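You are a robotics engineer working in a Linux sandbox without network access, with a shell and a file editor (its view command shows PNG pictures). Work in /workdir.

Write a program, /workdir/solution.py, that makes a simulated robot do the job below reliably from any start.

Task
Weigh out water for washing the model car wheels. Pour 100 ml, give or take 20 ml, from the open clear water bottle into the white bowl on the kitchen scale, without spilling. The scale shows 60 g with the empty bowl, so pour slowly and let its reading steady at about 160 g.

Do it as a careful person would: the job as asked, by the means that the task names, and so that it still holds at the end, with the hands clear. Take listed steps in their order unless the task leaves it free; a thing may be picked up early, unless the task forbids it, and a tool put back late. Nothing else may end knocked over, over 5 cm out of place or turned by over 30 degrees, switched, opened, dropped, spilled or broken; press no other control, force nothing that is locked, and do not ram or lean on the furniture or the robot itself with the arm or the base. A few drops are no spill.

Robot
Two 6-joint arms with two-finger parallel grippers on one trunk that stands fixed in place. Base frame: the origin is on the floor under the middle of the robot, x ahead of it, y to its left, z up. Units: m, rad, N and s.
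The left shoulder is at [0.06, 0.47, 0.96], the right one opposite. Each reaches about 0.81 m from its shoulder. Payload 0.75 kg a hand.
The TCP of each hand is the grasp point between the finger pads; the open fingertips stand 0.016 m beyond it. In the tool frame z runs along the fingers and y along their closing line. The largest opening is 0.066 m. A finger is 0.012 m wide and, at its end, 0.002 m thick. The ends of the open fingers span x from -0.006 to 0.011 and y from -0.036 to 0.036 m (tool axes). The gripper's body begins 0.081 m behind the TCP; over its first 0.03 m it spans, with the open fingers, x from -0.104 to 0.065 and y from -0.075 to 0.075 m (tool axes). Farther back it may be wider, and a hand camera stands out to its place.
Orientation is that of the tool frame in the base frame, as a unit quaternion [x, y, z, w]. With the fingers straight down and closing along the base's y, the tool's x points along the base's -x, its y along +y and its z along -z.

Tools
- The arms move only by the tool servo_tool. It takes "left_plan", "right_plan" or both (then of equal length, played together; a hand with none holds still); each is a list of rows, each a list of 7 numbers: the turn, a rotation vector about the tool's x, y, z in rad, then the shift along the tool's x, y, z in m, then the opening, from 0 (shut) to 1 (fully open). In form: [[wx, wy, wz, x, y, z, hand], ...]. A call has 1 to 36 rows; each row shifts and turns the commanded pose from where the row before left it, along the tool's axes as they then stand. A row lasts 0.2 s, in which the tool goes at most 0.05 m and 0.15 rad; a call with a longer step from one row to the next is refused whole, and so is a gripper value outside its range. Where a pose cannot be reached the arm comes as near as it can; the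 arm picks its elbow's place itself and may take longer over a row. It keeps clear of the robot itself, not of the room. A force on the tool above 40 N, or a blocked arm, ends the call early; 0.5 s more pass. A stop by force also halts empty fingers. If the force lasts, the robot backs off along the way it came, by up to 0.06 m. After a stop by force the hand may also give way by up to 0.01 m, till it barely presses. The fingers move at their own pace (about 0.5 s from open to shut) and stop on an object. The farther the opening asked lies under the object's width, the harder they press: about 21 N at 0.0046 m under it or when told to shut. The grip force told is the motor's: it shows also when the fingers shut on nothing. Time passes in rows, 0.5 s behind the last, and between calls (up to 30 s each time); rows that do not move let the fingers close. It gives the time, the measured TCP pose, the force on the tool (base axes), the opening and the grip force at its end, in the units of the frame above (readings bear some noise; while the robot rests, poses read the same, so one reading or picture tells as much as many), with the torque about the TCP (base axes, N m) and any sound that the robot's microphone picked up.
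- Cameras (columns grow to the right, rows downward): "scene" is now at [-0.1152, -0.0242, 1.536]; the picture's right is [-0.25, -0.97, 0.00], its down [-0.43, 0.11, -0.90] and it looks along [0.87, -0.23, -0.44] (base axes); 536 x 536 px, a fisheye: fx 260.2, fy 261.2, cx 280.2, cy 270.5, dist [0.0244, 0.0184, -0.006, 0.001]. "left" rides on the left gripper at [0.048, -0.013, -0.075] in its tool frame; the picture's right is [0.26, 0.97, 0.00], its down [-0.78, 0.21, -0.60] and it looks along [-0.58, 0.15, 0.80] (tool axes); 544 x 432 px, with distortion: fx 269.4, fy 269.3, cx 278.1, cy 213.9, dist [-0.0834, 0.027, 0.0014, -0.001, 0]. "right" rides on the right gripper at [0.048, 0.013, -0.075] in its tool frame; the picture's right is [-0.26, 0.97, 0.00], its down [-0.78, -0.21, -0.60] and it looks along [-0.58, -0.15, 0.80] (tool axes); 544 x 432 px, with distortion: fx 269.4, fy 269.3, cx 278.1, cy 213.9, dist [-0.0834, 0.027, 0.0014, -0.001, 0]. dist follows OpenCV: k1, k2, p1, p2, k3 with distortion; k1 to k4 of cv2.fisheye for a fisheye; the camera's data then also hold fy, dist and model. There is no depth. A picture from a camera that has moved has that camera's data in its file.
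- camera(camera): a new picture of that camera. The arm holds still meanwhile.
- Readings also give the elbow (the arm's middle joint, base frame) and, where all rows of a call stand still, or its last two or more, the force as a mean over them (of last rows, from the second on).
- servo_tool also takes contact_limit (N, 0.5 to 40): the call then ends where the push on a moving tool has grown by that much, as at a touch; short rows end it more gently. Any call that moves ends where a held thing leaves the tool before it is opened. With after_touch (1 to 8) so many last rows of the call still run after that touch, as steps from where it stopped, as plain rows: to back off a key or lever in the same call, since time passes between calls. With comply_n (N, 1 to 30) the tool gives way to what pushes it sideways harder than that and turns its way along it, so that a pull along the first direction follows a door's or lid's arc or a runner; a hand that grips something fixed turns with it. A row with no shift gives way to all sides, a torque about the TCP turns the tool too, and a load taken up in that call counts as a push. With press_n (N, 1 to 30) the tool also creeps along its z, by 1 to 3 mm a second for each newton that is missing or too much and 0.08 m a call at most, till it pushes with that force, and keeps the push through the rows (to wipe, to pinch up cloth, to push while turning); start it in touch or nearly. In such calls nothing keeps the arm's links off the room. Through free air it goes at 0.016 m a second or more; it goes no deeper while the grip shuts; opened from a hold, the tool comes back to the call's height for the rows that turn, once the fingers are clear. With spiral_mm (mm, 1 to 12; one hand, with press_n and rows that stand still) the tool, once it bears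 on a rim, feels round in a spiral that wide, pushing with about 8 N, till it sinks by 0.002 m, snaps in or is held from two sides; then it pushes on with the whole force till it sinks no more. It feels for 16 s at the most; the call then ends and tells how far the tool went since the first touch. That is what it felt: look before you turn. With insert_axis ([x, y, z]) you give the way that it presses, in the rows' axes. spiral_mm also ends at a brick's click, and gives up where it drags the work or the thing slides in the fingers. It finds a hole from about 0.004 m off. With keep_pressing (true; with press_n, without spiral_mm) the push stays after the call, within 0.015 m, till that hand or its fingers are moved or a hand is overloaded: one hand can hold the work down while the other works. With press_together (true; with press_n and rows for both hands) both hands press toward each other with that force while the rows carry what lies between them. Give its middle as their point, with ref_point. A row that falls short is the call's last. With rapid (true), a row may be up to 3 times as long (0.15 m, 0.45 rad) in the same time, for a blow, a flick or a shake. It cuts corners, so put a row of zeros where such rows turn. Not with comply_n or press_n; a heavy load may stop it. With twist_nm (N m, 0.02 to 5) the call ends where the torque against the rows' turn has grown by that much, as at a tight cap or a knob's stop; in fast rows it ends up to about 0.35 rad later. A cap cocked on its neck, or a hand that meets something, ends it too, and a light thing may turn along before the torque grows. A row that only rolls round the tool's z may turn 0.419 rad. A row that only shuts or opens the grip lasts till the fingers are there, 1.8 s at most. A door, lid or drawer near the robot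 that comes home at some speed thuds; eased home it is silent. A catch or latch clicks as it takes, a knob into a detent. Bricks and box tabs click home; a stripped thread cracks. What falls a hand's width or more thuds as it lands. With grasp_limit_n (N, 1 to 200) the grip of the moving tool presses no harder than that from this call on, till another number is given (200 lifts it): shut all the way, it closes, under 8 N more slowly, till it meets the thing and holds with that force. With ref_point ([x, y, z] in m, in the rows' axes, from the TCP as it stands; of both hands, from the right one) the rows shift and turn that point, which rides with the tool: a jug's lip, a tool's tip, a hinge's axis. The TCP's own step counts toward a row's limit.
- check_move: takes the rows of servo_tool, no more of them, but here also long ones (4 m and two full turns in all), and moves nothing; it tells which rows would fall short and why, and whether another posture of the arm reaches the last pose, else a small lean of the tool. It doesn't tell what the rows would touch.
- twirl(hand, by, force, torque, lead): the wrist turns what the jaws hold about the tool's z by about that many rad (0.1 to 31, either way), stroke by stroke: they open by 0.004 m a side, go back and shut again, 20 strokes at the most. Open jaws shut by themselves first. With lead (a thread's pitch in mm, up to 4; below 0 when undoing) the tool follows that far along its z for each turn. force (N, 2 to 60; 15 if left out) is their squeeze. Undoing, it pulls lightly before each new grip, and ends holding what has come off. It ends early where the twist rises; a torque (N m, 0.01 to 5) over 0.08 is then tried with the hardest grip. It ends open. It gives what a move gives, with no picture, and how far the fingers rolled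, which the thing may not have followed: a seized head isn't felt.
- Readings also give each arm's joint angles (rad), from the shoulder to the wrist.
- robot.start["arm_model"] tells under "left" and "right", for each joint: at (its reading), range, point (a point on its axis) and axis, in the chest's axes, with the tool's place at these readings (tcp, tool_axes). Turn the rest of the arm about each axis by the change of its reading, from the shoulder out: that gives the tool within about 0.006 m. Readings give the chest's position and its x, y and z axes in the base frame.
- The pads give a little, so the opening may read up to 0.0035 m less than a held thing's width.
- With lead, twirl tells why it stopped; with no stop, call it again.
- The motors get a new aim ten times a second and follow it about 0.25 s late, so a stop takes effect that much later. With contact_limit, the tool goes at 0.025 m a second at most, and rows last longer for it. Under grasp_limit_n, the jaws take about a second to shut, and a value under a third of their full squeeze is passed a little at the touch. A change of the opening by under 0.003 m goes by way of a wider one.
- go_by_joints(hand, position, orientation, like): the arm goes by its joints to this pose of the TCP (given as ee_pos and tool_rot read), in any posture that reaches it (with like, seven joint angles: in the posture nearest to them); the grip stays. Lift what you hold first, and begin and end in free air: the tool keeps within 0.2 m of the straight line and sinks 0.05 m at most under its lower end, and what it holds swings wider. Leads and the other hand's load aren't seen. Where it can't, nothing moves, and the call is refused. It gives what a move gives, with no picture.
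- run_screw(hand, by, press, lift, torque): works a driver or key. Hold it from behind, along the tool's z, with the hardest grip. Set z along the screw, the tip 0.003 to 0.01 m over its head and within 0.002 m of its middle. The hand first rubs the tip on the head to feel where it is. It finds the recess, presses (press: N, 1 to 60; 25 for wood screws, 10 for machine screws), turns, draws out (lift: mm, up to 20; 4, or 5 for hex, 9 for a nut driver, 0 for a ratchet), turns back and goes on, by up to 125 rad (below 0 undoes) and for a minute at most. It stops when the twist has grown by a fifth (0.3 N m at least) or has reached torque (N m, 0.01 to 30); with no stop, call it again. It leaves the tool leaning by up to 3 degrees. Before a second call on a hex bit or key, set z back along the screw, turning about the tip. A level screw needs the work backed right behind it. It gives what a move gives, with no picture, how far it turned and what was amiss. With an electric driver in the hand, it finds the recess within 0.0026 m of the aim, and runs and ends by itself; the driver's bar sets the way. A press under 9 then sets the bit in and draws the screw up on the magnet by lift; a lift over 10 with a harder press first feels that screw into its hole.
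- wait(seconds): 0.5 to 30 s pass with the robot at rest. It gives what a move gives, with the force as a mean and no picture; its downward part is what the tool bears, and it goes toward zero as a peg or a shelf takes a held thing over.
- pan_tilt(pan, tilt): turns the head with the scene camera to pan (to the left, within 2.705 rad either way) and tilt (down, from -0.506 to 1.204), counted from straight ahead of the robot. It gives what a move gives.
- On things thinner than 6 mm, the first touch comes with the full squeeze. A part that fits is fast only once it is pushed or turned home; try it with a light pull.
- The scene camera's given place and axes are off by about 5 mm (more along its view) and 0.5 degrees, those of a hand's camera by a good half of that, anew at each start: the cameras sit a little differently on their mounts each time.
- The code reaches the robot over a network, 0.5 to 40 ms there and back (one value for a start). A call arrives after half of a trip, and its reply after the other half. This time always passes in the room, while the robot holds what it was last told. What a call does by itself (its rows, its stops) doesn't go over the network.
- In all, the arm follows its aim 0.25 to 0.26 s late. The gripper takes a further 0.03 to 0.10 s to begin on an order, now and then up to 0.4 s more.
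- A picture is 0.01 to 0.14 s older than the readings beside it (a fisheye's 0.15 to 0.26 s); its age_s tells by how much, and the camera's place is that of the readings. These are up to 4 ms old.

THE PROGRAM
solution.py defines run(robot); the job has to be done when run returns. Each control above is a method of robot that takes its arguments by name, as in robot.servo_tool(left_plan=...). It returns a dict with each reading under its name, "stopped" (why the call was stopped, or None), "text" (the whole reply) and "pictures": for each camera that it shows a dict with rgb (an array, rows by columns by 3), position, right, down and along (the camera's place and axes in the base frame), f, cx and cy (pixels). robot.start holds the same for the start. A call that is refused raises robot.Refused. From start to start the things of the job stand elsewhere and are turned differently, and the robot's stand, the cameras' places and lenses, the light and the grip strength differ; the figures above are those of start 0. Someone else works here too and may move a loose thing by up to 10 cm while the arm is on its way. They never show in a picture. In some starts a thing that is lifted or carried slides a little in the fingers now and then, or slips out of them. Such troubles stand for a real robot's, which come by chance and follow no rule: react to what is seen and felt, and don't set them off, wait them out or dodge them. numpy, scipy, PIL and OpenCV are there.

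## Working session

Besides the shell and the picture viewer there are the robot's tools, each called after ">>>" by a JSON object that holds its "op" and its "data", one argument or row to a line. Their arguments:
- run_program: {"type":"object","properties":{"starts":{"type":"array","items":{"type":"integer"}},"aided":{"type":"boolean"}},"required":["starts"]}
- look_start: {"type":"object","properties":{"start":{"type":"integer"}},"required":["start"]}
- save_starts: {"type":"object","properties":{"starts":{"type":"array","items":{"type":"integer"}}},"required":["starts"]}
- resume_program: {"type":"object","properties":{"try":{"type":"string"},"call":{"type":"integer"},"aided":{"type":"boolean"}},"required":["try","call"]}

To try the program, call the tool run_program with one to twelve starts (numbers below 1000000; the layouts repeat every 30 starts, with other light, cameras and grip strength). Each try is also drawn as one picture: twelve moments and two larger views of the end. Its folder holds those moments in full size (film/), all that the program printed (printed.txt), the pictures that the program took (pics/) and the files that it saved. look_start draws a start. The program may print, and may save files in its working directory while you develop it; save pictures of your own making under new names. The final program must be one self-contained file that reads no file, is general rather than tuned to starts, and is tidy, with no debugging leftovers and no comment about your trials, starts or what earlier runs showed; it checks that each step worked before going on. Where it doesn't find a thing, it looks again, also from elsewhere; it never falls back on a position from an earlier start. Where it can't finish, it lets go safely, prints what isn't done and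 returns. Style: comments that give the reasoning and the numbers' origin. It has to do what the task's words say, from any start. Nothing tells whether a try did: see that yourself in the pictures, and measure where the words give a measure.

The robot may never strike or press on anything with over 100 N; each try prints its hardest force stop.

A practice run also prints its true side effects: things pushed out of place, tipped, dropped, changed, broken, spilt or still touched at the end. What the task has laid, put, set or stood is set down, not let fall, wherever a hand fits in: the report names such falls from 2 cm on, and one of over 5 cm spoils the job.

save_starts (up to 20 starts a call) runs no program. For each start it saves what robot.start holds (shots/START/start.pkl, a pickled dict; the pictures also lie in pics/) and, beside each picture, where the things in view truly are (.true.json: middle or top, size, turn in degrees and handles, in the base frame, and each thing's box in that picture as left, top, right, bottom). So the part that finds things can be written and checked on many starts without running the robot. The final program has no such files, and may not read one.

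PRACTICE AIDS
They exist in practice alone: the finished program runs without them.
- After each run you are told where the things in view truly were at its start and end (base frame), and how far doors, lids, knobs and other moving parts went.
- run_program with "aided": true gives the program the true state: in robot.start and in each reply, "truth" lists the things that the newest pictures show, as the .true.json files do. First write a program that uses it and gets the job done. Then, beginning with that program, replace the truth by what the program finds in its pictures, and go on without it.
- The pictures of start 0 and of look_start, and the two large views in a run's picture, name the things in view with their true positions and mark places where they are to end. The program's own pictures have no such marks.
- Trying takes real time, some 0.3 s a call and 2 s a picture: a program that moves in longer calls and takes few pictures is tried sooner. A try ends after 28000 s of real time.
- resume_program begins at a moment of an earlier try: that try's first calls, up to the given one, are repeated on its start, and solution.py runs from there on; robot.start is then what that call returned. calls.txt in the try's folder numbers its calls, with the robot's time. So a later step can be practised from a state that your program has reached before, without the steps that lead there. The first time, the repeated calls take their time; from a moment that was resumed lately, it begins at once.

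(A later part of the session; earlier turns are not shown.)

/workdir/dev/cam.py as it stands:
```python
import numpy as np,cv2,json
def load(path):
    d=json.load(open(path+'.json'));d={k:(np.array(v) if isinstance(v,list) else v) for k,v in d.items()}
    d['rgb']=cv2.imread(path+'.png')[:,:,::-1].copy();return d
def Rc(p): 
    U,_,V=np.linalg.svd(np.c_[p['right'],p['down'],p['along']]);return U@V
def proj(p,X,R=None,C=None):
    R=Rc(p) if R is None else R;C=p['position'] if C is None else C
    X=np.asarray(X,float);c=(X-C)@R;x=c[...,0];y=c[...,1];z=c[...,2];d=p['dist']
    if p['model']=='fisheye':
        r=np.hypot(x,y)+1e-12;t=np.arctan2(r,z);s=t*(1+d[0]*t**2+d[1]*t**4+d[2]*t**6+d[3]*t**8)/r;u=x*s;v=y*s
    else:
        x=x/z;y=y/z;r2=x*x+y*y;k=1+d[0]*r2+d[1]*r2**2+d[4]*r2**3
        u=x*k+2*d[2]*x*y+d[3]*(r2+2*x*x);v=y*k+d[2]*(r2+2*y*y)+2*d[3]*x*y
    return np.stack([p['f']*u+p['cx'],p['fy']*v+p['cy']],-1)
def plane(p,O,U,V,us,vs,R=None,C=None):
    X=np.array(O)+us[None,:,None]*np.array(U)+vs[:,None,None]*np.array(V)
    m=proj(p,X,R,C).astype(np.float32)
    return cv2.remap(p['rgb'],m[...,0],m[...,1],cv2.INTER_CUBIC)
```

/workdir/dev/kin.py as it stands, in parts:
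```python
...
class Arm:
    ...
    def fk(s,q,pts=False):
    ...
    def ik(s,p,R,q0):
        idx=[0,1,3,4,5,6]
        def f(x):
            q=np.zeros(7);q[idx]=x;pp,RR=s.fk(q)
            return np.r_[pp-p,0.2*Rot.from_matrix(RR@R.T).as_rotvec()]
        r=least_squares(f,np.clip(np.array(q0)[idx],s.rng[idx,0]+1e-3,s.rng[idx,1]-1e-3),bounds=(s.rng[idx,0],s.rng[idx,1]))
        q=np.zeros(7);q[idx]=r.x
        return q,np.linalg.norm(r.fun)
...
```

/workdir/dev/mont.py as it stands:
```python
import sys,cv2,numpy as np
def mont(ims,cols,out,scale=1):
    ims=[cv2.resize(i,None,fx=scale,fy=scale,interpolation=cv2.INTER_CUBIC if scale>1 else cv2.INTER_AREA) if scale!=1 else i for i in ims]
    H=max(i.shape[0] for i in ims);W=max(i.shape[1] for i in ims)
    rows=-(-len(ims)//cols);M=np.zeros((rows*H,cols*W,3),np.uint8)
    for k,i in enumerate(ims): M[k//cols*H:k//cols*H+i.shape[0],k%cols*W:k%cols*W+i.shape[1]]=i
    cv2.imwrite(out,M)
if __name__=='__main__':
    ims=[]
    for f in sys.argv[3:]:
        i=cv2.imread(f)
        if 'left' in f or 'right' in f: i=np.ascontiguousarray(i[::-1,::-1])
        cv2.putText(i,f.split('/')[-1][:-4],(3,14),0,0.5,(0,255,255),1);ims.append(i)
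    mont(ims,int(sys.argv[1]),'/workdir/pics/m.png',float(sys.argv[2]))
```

>>> {"op": "run_program", "data": {
  "starts": [120,121,122,123,124,125,126,127,128,129,130,131],
  "aided": true
}}

```text
start 120: the program ran to its end; ended at 29 s after 41 calls; force stops 0; side effects: none; picture: runs/007_start120/film.png
truly, at the start (base frame, m): water bottle middle [0.638, -0.106, 0.906], turned 52.0 degrees; wash bowl middle [0.619, 0.082, 0.849], turned -135.0 degrees; kitchen scale middle [0.607, 0.069, 0.809], turned -45.0 degrees
truly, at the end (base frame, m): water bottle middle [0.638, -0.106, 0.906], turned 52.0 degrees; wash bowl middle [0.619, 0.082, 0.849], turned -135.0 degrees; kitchen scale tare button middle [0.585, -0.03, 0.819], slid to -0.0 (shut 0.0, open 0.002); soldering iron cord middle [0.77, -0.175, 0.808]; kitchen scale middle [0.607, 0.069, 0.809], turned -45.0 degrees; soldering station heat dial middle [0.826, -0.079, 0.887], turned to 0.0 degrees (shut 0.0, open 270.0); soldering station middle [0.861, -0.086, 0.84], turned -45.0 degrees; soldering iron middle [0.903, -0.122, 0.834], turned -45.0 degrees; lid middle [0.884, -0.318, 0.806], turned -135.0 degrees; soldering station cord middle [0.864, 0.104, 0.827]; soldering station plug middle [0.882, 0.161, 0.94], turned -45.0 degrees
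truly, parts that move: kitchen scale tare button slides from 0 (shut) to 2 (open) mm: -0 at the start, -0 to -0 on the way, -0 at the end; soldering station heat dial turns from 0 (shut) to 270 (open) degrees: 0 at the start, 0 to 0 on the way, 0 at the end

start 121: the program ran to its end; ended at 29 s after 41 calls; force stops 0; side effects: none; picture: runs/007_start121/film.png
truly, at the start (base frame, m): water bottle middle [0.646, -0.097, 0.906], turned 133.0 degrees; wash bowl middle [0.584, 0.047, 0.849], turned -135.0 degrees; kitchen scale tare button middle [0.549, -0.066, 0.819], slid to -0.0 (shut 0.0, open 0.002); kitchen scale middle [0.571, 0.034, 0.809], turned -45.0 degrees
truly, at the end (base frame, m): water bottle middle [0.646, -0.097, 0.906], turned 133.0 degrees; wash bowl middle [0.584, 0.047, 0.849], turned -135.0 degrees; kitchen scale tare button middle [0.549, -0.066, 0.819], slid to -0.0 (shut 0.0, open 0.002); soldering iron cord middle [0.735, -0.21, 0.808]; soldering station heat dial middle [0.791, -0.115, 0.887], turned to 0.0 degrees (shut 0.0, open 270.0); kitchen scale middle [0.571, 0.034, 0.809], turned -45.0 degrees; soldering station middle [0.826, -0.122, 0.84], turned -45.0 degrees; soldering iron middle [0.868, -0.158, 0.834], turned -45.0 degrees; soldering station cord middle [0.828, 0.069, 0.827]; lid middle [0.849, -0.354, 0.806], turned -135.0 degrees; soldering station plug middle [0.846, 0.125, 0.94], turned -45.0 degrees; white-spoked wheel middle [1.027, -0.203, 0.804], turned -73.0 degrees
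truly, parts that move: kitchen scale tare button slides from 0 (shut) to 2 (open) mm: -0 at the start, -0 to -0 on the way, -0 at the end; soldering station heat dial turns from 0 (shut) to 270 (open) degrees: 0 at the start, 0 to 0 on the way, 0 at the end

start 122: the program ran to its end; ended at 28 s after 41 calls; force stops 0; side effects: none; picture: runs/007_start122/film.png
truly, at the start (base frame, m): water bottle middle [0.64, -0.179, 0.906], turned -41.0 degrees; wash bowl middle [0.584, 0.047, 0.849], turned -135.0 degrees; kitchen scale middle [0.571, 0.034, 0.809], turned -45.0 degrees; kitchen scale tare button middle [0.549, -0.066, 0.819], slid to -0.0 (shut 0.0, open 0.002)
truly, at the end (base frame, m): water bottle middle [0.64, -0.179, 0.906], turned -41.0 degrees; wash bowl middle [0.584, 0.047, 0.849], turned -135.0 degrees; kitchen scale tare button middle [0.549, -0.066, 0.819], slid to -0.0 (shut 0.0, open 0.002); soldering iron cord middle [0.735, -0.21, 0.808]; soldering station heat dial middle [0.791, -0.115, 0.887], turned to 0.0 degrees (shut 0.0, open 270.0); kitchen scale middle [0.571, 0.034, 0.809], turned -45.0 degrees; soldering station middle [0.826, -0.122, 0.84], turned -45.0 degrees; soldering iron middle [0.868, -0.158, 0.834], turned -45.0 degrees; soldering station cord middle [0.828, 0.069, 0.827]; soldering station plug middle [0.846, 0.125, 0.94], turned -45.0 degrees
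truly, parts that move: kitchen scale tare button slides from 0 (shut) to 2 (open) mm: -0 at the start, -0 to -0 on the way, -0 at the end; soldering station heat dial turns from 0 (shut) to 270 (open) degrees: 0 at the start, 0 to 0 on the way, 0 at the end

start 123: the program ran to its end; ended at 29 s after 41 calls; force stops 0; side effects: none; picture: runs/007_start123/film.png
truly, at the start (base frame, m): water bottle middle [0.664, -0.17, 0.906], turned -53.0 degrees; wash bowl middle [0.619, 0.011, 0.849], turned -135.0 degrees; kitchen scale tare button middle [0.585, -0.101, 0.819], slid to -0.0 (shut 0.0, open 0.002); kitchen scale middle [0.607, -0.001, 0.809], turned -45.0 degrees
truly, at the end (base frame, m): water bottle middle [0.664, -0.17, 0.906], turned -53.0 degrees; wash bowl middle [0.619, 0.011, 0.849], turned -135.0 degrees; kitchen scale tare button middle [0.585, -0.101, 0.819], slid to -0.0 (shut 0.0, open 0.002); soldering iron cord middle [0.77, -0.246, 0.808]; kitchen scale middle [0.607, -0.001, 0.809], turned -45.0 degrees; soldering station heat dial middle [0.826, -0.15, 0.887], turned to 0.0 degrees (shut 0.0, open 270.0); soldering station middle [0.861, -0.157, 0.84], turned -45.0 degrees; soldering iron middle [0.903, -0.193, 0.834], turned -45.0 degrees; soldering station cord middle [0.864, 0.033, 0.827]; soldering station plug middle [0.882, 0.09, 0.94], turned -45.0 degrees
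truly, parts that move: kitchen scale tare button slides from 0 (shut) to 2 (open) mm: -0 at the start, -0 to -0 on the way, -0 at the end; soldering station heat dial turns from 0 (shut) to 270 (open) degrees: 0 at the start, 0 to 0 on the way, 0 at the end

start 124: the program ran to its end; ended at 28 s after 41 calls; force stops 0; side effects: none; picture: runs/007_start124/film.png
truly, at the start (base frame, m): water bottle middle [0.569, -0.173, 0.906], turned 6.0 degrees; wash bowl middle [0.549, 0.011, 0.849], turned -135.0 degrees; kitchen scale middle [0.536, -0.001, 0.809], turned -45.0 degrees; soldering iron cord middle [0.699, -0.246, 0.808]
truly, at the end (base frame, m): water bottle middle [0.569, -0.173, 0.906], turned 6.0 degrees; wash bowl middle [0.549, 0.011, 0.849], turned -135.0 degrees; kitchen scale tare button middle [0.514, -0.101, 0.819], slid to -0.0 (shut 0.0, open 0.002); soldering iron cord middle [0.699, -0.246, 0.808]; kitchen scale middle [0.536, -0.001, 0.809], turned -45.0 degrees; soldering station heat dial middle [0.755, -0.15, 0.887], turned to 0.0 degrees (shut 0.0, open 270.0); soldering station middle [0.791, -0.157, 0.84], turned -45.0 degrees; soldering iron middle [0.832, -0.193, 0.834], turned -45.0 degrees; lid middle [0.813, -0.389, 0.806], turned -135.0 degrees; soldering station cord middle [0.793, 0.033, 0.827]; soldering station plug middle [0.811, 0.09, 0.94], turned -45.0 degrees
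truly, parts that move: soldering station heat dial turns from 0 (shut) to 270 (open) degrees: 0 at the start, 0 to 0 on the way, 0 at the end; kitchen scale tare button slides from 0 (shut) to 2 (open) mm: -0 at the start, -0 to -0 on the way, -0 at the end

start 125: the program ran to its end; ended at 29 s after 41 calls; force stops 0; side effects: none; picture: runs/007_start125/film.png
truly, at the start (base frame, m): water bottle middle [0.595, -0.148, 0.906], turned -55.0 degrees; wash bowl middle [0.584, 0.047, 0.849], turned -135.0 degrees; kitchen scale tare button middle [0.549, -0.066, 0.819], slid to -0.0 (shut 0.0, open 0.002); kitchen scale middle [0.571, 0.034, 0.809], turned -45.0 degrees
truly, at the end (base frame, m): water bottle middle [0.595, -0.148, 0.906], turned -55.0 degrees; wash bowl middle [0.584, 0.047, 0.849], turned -135.0 degrees; kitchen scale tare button middle [0.549, -0.066, 0.819], slid to -0.0 (shut 0.0, open 0.002); soldering iron cord middle [0.735, -0.21, 0.808]; kitchen scale middle [0.571, 0.034, 0.809], turned -45.0 degrees; soldering station heat dial middle [0.791, -0.114, 0.887], turned to 0.0 degrees (shut 0.0, open 270.0); soldering station middle [0.826, -0.121, 0.84], turned -45.0 degrees; soldering iron middle [0.868, -0.157, 0.834], turned -45.0 degrees; lid middle [0.849, -0.353, 0.806], turned -135.0 degrees; soldering station cord middle [0.828, 0.069, 0.827]; soldering station plug middle [0.846, 0.125, 0.94], turned -45.0 degrees
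truly, parts that move: kitchen scale tare button slides from 0 (shut) to 2 (open) mm: -0 at the start, -0 to -0 on the way, -0 at the end; soldering station heat dial turns from 0 (shut) to 270 (open) degrees: 0 at the start, 0 to 0 on the way, 0 at the end

start 126: the program ran to its end; ended at 30 s after 41 calls; force stops 0; side effects: none; picture: runs/007_start126/film.png
truly, at the start (base frame, m): water bottle middle [0.584, -0.184, 0.906], turned 167.0 degrees; wash bowl middle [0.549, 0.011, 0.849], turned -135.0 degrees; kitchen scale middle [0.536, -0.001, 0.809], turned -45.0 degrees; kitchen scale tare button middle [0.514, -0.101, 0.819], slid to -0.0 (shut 0.0, open 0.002)
truly, at the end (base frame, m): water bottle middle [0.584, -0.184, 0.906], turned 167.0 degrees; wash bowl middle [0.549, 0.011, 0.849], turned -135.0 degrees; kitchen scale tare button middle [0.514, -0.101, 0.819], slid to -0.0 (shut 0.0, open 0.002); soldering iron cord middle [0.699, -0.246, 0.808]; kitchen scale middle [0.536, -0.001, 0.809], turned -45.0 degrees; soldering station heat dial middle [0.755, -0.15, 0.887], turned to 0.0 degrees (shut 0.0, open 270.0); soldering station middle [0.791, -0.157, 0.84], turned -45.0 degrees; soldering iron middle [0.832, -0.193, 0.834], turned -45.0 degrees; soldering station cord middle [0.793, 0.033, 0.827]; soldering station plug middle [0.811, 0.09, 0.94], turned -45.0 degrees
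truly, parts that move: kitchen scale tare button slides from 0 (shut) to 2 (open) mm: -0 at the start, -0 to -0 on the way, -0 at the end; soldering station heat dial turns from 0 (shut) to 270 (open) degrees: 0 at the start, 0 to 0 on the way, 0 at the end

start 127: the program ran to its end; ended at 29 s after 41 calls; force stops 0; side effects: none; picture: runs/007_start127/film.png
truly, at the start (base frame, m): water bottle middle [0.663, -0.148, 0.906], turned -177.0 degrees; wash bowl middle [0.619, 0.011, 0.849], turned -135.0 degrees; kitchen scale tare button middle [0.585, -0.101, 0.819], slid to -0.0 (shut 0.0, open 0.002); kitchen scale middle [0.607, -0.001, 0.809], turned -45.0 degrees
truly, at the end (base frame, m): water bottle middle [0.663, -0.148, 0.906], turned -177.0 degrees; wash bowl middle [0.619, 0.011, 0.849], turned -135.0 degrees; kitchen scale tare button middle [0.585, -0.101, 0.819], slid to -0.0 (shut 0.0, open 0.002); kitchen scale middle [0.607, -0.001, 0.809], turned -45.0 degrees; soldering iron cord middle [0.77, -0.246, 0.808]; soldering station heat dial middle [0.826, -0.15, 0.887], turned to 0.0 degrees (shut 0.0, open 270.0); soldering station middle [0.861, -0.157, 0.84], turned -45.0 degrees; soldering iron middle [0.903, -0.193, 0.834], turned -45.0 degrees; soldering station cord middle [0.864, 0.034, 0.827]; soldering station plug middle [0.882, 0.09, 0.94], turned -45.0 degrees; lid middle [0.884, -0.389, 0.806], turned -135.0 degrees
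truly, parts that move: kitchen scale tare button slides from 0 (shut) to 2 (open) mm: -0 at the start, -0 to -0 on the way, -0 at the end; soldering station heat dial turns from 0 (shut) to 270 (open) degrees: 0 at the start, 0 to 0 on the way, 0 at the end

start 128: the program ran to its end; ended at 29 s after 41 calls; force stops 0; side effects: none; picture: runs/007_start128/film.png
truly, at the start (base frame, m): water bottle middle [0.617, -0.151, 0.906], turned -114.0 degrees; wash bowl middle [0.584, 0.047, 0.849], turned -135.0 degrees; kitchen scale tare button middle [0.549, -0.066, 0.819], slid to -0.0 (shut 0.0, open 0.002); kitchen scale middle [0.571, 0.034, 0.809], turned -45.0 degrees
truly, at the end (base frame, m): water bottle middle [0.617, -0.151, 0.906], turned -114.0 degrees; wash bowl middle [0.584, 0.047, 0.849], turned -135.0 degrees; kitchen scale tare button middle [0.549, -0.066, 0.819], slid to -0.0 (shut 0.0, open 0.002); soldering iron cord middle [0.735, -0.21, 0.808]; soldering station heat dial middle [0.791, -0.115, 0.887], turned to 0.0 degrees (shut 0.0, open 270.0); kitchen scale middle [0.571, 0.034, 0.809], turned -45.0 degrees; soldering station middle [0.826, -0.122, 0.84], turned -45.0 degrees; soldering iron middle [0.868, -0.158, 0.834], turned -45.0 degrees; soldering station cord middle [0.828, 0.069, 0.827]; soldering station plug middle [0.846, 0.125, 0.94], turned -45.0 degrees
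truly, parts that move: kitchen scale tare button slides from 0 (shut) to 2 (open) mm: -0 at the start, -0 to -0 on the way, -0 at the end; soldering station heat dial turns from 0 (shut) to 270 (open) degrees: 0 at the start, 0 to 0 on the way, 0 at the end

start 129: the program ran to its end; ended at 29 s after 41 calls; force stops 0; side effects: none; picture: runs/007_start129/film.png
truly, at the start (base frame, m): water bottle middle [0.667, -0.091, 0.906], turned 43.0 degrees; wash bowl middle [0.584, 0.047, 0.849], turned -135.0 degrees; kitchen scale tare button middle [0.549, -0.066, 0.819], slid to -0.0 (shut 0.0, open 0.002); kitchen scale middle [0.571, 0.034, 0.809], turned -45.0 degrees
truly, at the end (base frame, m): water bottle middle [0.667, -0.091, 0.906], turned 43.0 degrees; wash bowl middle [0.584, 0.047, 0.849], turned -135.0 degrees; kitchen scale tare button middle [0.549, -0.066, 0.819], slid to -0.0 (shut 0.0, open 0.002); soldering iron cord middle [0.735, -0.21, 0.808]; soldering station heat dial middle [0.791, -0.115, 0.887], turned to 0.0 degrees (shut 0.0, open 270.0); kitchen scale middle [0.571, 0.034, 0.809], turned -45.0 degrees; soldering station middle [0.826, -0.122, 0.84], turned -45.0 degrees; soldering iron middle [0.868, -0.158, 0.834], turned -45.0 degrees; soldering station cord middle [0.828, 0.069, 0.827]; lid middle [0.849, -0.354, 0.806], turned -135.0 degrees; soldering station plug middle [0.846, 0.125, 0.94], turned -45.0 degrees; white-spoked wheel middle [1.027, -0.203, 0.804], turned -73.0 degrees
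truly, parts that move: kitchen scale tare button slides from 0 (shut) to 2 (open) mm: -0 at the start, -0 to -0 on the way, -0 at the end; soldering station heat dial turns from 0 (shut) to 270 (open) degrees: 0 at the start, 0 to 0 on the way, 0 at the end

start 130: the program ran to its end; ended at 29 s after 41 calls; force stops 0; side effects: none; picture: runs/007_start130/film.png
truly, at the start (base frame, m): water bottle middle [0.617, -0.192, 0.906], turned -45.0 degrees; wash bowl middle [0.549, 0.011, 0.849], turned -135.0 degrees; kitchen scale middle [0.536, -0.001, 0.809], turned -45.0 degrees; kitchen scale tare button middle [0.514, -0.101, 0.819], slid to -0.0 (shut 0.0, open 0.002)
truly, at the end (base frame, m): water bottle middle [0.617, -0.192, 0.906], turned -45.0 degrees; wash bowl middle [0.549, 0.011, 0.849], turned -135.0 degrees; kitchen scale tare button middle [0.514, -0.101, 0.819], slid to -0.0 (shut 0.0, open 0.002); soldering iron cord middle [0.699, -0.246, 0.808]; soldering station heat dial middle [0.755, -0.15, 0.887], turned to 0.0 degrees (shut 0.0, open 270.0); soldering station middle [0.791, -0.157, 0.84], turned -45.0 degrees; kitchen scale middle [0.536, -0.001, 0.809], turned -45.0 degrees; soldering iron middle [0.832, -0.193, 0.834], turned -45.0 degrees; soldering station cord middle [0.793, 0.033, 0.827]; soldering station plug middle [0.811, 0.09, 0.94], turned -45.0 degrees
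truly, parts that move: kitchen scale tare button slides from 0 (shut) to 2 (open) mm: -0 at the start, -0 to -0 on the way, -0 at the end; soldering station heat dial turns from 0 (shut) to 270 (open) degrees: 0 at the start, 0 to 0 on the way, 0 at the end

start 131: the program ran to its end; ended at 29 s after 41 calls; force stops 0; side effects: none; picture: runs/007_start131/film.png
truly, at the start (base frame, m): water bottle middle [0.666, -0.069, 0.906], turned 113.0 degrees; wash bowl middle [0.584, 0.047, 0.849], turned -135.0 degrees; kitchen scale tare button middle [0.549, -0.066, 0.819], slid to -0.0 (shut 0.0, open 0.002); kitchen scale middle [0.571, 0.034, 0.809], turned -45.0 degrees
truly, at the end (base frame, m): water bottle middle [0.666, -0.069, 0.906], turned 113.0 degrees; wash bowl middle [0.584, 0.047, 0.849], turned -135.0 degrees; kitchen scale tare button middle [0.549, -0.066, 0.819], slid to -0.0 (shut 0.0, open 0.002); soldering station heat dial middle [0.791, -0.115, 0.887], turned to 0.0 degrees (shut 0.0, open 270.0); soldering iron cord middle [0.735, -0.21, 0.808]; kitchen scale middle [0.571, 0.034, 0.809], turned -45.0 degrees; soldering station middle [0.826, -0.122, 0.84], turned -45.0 degrees; soldering iron middle [0.868, -0.158, 0.834], turned -45.0 degrees; soldering station cord middle [0.828, 0.069, 0.827]; soldering station plug middle [0.846, 0.125, 0.94], turned -45.0 degrees; white-spoked wheel middle [1.027, -0.203, 0.804], turned -73.0 degrees
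truly, parts that move: kitchen scale tare button slides from 0 (shut) to 2 (open) mm: -0 at the start, -0 to -0 on the way, -0 at the end; soldering station heat dial turns from 0 (shut) to 270 (open) degrees: 0 at the start, 0 to 0 on the way, 0 at the end
```

```bash
cd /workdir/dev; cat > data.py <<'E'
import pickle,glob,numpy as np
from scipy.spatial.transform import Rotation as Rot
def runs(pat):
    for d in sorted(glob.glob('/workdir/runs/'+pat)):
        try: L=pickle.load(open(d+'/log.pkl','rb'))
        except Exception: continue
        out=[];T={};last=None
        for tag,r in L:
            if 'right_ee_pos' in r: last=r
            for t in r.get('truth',[]): T[t['name']]=t
            if tag in('scene','left','right'): out.append((tag,r['pictures'][tag],last,dict(T)))
        yield d.split('_start')[-1],out,L
def pose(r,h): return np.array(r[h+'_ee_pos']),Rot.from_quat(r[h+'_tool_rot']).as_matrix()
E
python3 - <<'E'
from cam import *
from mont import mont
from data import *
from kin import Arm
np.set_printoptions(precision=1,suppress=True,linewidth=200)
ims=[];ims2=[]
for n,P,L in runs('007_*'):
    p=P[0][1];W=np.array(P[0][3]['wash bowl']['centre']);B=P[0][3]['water bottle']['centre']
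    im=plane(p,[W[0],W[1],0.879],[0,-1,0],[-1,0,0],np.arange(-0.15,0.33,0.0018),np.arange(-0.35,0.15,0.0018))[:,:,::-1].copy()
    cv2.circle(im,(int(0.15/0.0018),int(0.35/0.0018)),1,(0,0,255))
    ims.append(im);ims2.append(P[1][1]['rgb'][::-1,::-1,::-1][:280,150:450].copy())
    if n in('120','121','125'):
        A=Arm(L[0][1]['arm_model']['right'])
        ys=[]
        for tag,r in L:
            if tag in('go','gbj') and 'right' in r['cmd']:
                q=np.array(r['right_joint angles']);pm,Rm=pose(r,'right');pc,Rcm=r['cmd']['right']
                pk,Rk=A.fk(q);qc,_=A.ik(pk+pc-pm,Rcm@Rm.T@Rk,q)
                ys.append(pm@Rm[:,1]*0+pm@L[-3][1]['cmd']['right'][1][:,1])
                if n=='120' and len(ys)<9: print(n,'q',(q*1000).round(0),'qc-q',(qc-q)*1000,Rm.T@(pc-pm)*1000,np.array(r['right_contact_force']))
        print(n,(np.array(ys[-21:])-ys[-21])*1000)
mont(ims,6,'../pics/m.png');mont(ims2,6,'../pics/m2.png',0.9)
E
```

```text
120 q [ 356.  -70.    0. 2613.   12. -939.  -14.] qc-q [  1.6 -23.5   0.    3.7  -1.  -14.2   5.9] [-10.9   0.7  -2.5] [13.2  3.  -6.2]
120 q [ 356.  -70.    0. 2615.   14. -941.  -14.] qc-q [ -0.2 -24.2   0.    2.   -4.6 -10.2   6.8] [-11.    0.6  -2.1] [10.6  2.2 -5.1]
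120 q [  565.   511.     0.  2285.     7. -1237.    -7.] qc-q [ -1.1  -4.3   0.  -14.1  -8.4  -0.5   4.1] [-6.5  1.   4.2] [-6.9 -5.8  8.1]
120 q [  564.   532.     0.  2267.    -7. -1234.     2.] qc-q [ -3.   -3.4   0.  -12.2  -1.4   1.5   0.3] [-5.1 -1.3  3.6] [-10.6  -4.6   5.9]
120 q [  559.   637.     0.  1997.    -9. -1063.     5.] qc-q [  0.   -6.2   0.  -17.8   6.6  10.2  -4.8] [-7.7 -1.2  4.9] [-9.7 -6.   5.3]
120 q [  559.   639.     0.  1988.     0. -1047.     5.] qc-q [  4.1 -10.9   0.  -14.   11.    2.4 -12.6] [-10.7   0.5   4.1] [-10.1  -5.8   3.4]
120 q [ 560.  716.    0. 1784.    3. -932.  -10.] qc-q [  4.7  -0.7   0.  -25.4   6.6   7.1  -2.8] [-8.7  1.8  6. ] [-10.8  -8.2   5.7]
120 q [ 565.  730.    0. 1766.    5. -923.   -7.] qc-q [  2.2  -5.1   0.  -17.5   3.5   2.9   1.8] [-9.3  0.8  4.4] [-10.   -5.8   4.8]
120 [ 0.   0.7  0.9  2.8  3.1  5.   5.   5.2  4.   3.6  2.5  1.4  0.1 -0.2 -1.9 -3.3 -3.4 -3.5 -2.7 -1.5 -1.3]
121 [ 0.   1.3  2.2  3.3  4.6  5.5  5.5  5.8  5.7  4.9  4.   2.2  2.1  0.9 -0.1 -1.  -1.  -1.1 -1.4 -0.8  0. ]
125 [ 0.   1.   1.5  2.8  3.4  4.3  4.4  4.4  4.   3.2  1.6  0.7 -0.4 -1.6 -2.7 -3.5 -3.6 -3.4 -2.3 -2.2 -0.7]
```

View /workdir/pics/m.png

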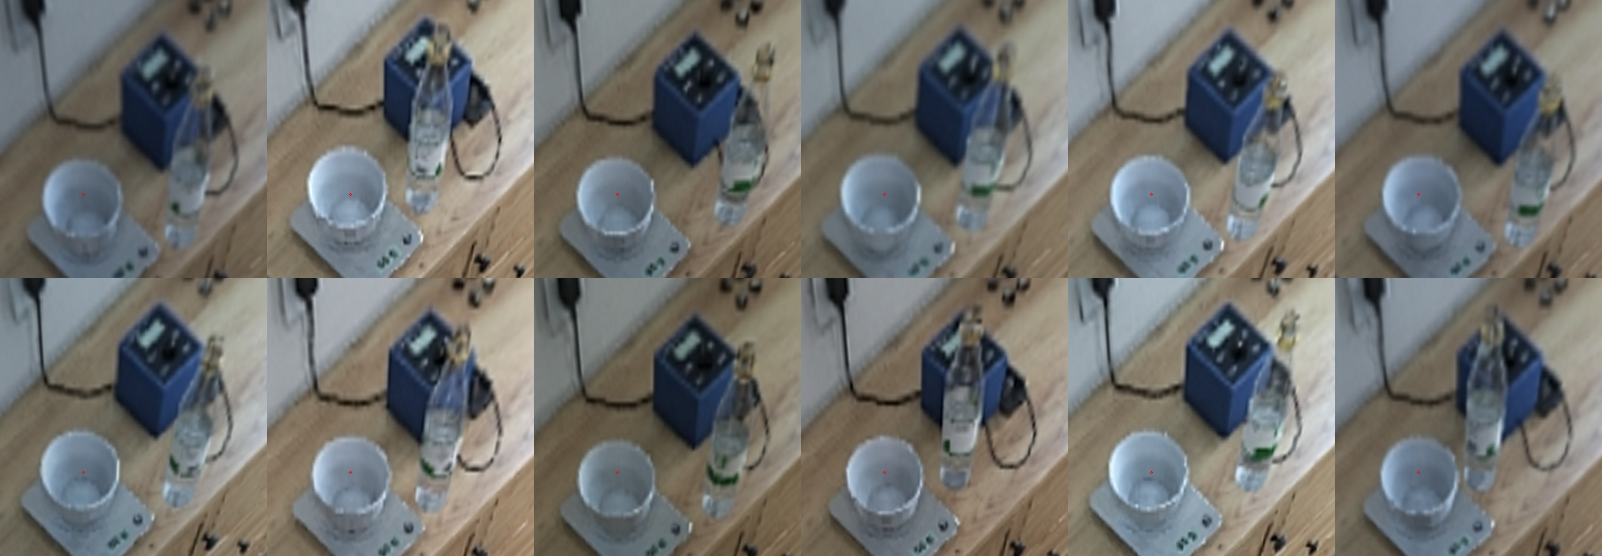

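View /workdir/pics/m2.png

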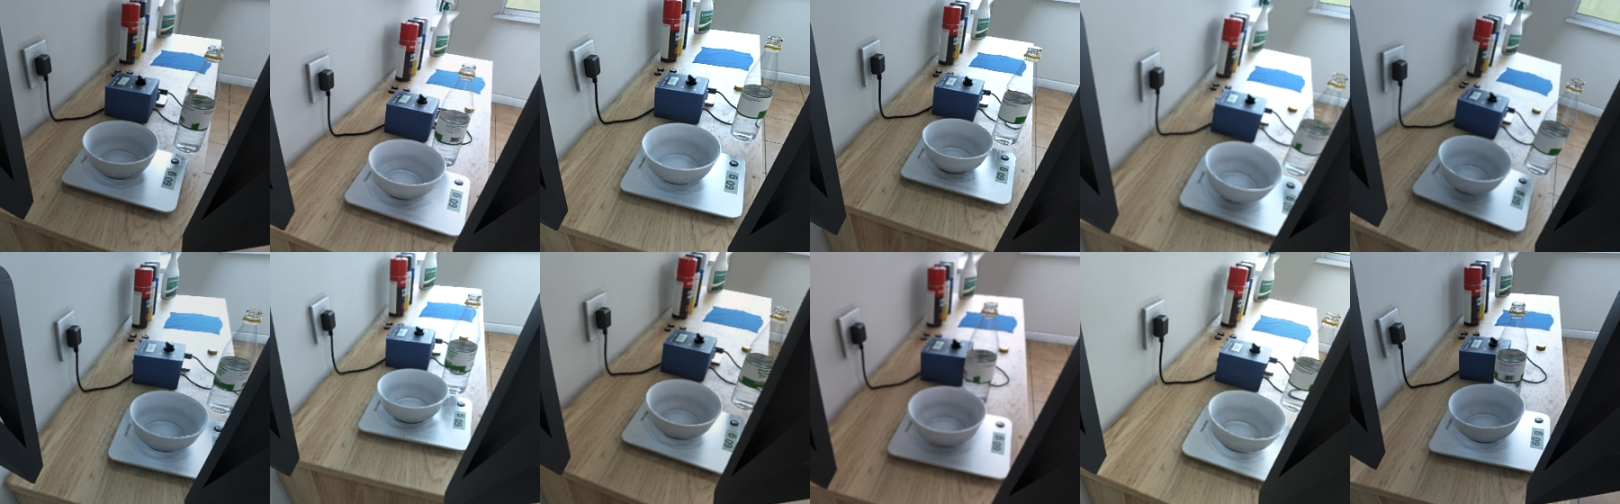

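```bash
cd /workdir/dev; python3 - <<'E'
from cam import *
from mont import mont
from data import *
a=[];b=[];c=[]
for n,P,L in runs('007_*'):
    R=[p for p in P if p[0]=='right']
    a.append(R[0][1]['rgb'][::-1,::-1,::-1][182:,130:430].copy());b.append(R[2][1]['rgb'][::-1,::-1,::-1][110:,130:430].copy())
    c.append([p for p in P if p[0]=='left'][1][1]['rgb'][::-1,::-1,::-1][:330,130:430].copy())
mont(a,6,'../pics/m.png',0.9);mont(b,6,'../pics/m2.png',0.9);mont(c,6,'../pics/m3.png',0.9)
E
```

```text
(no output)
```

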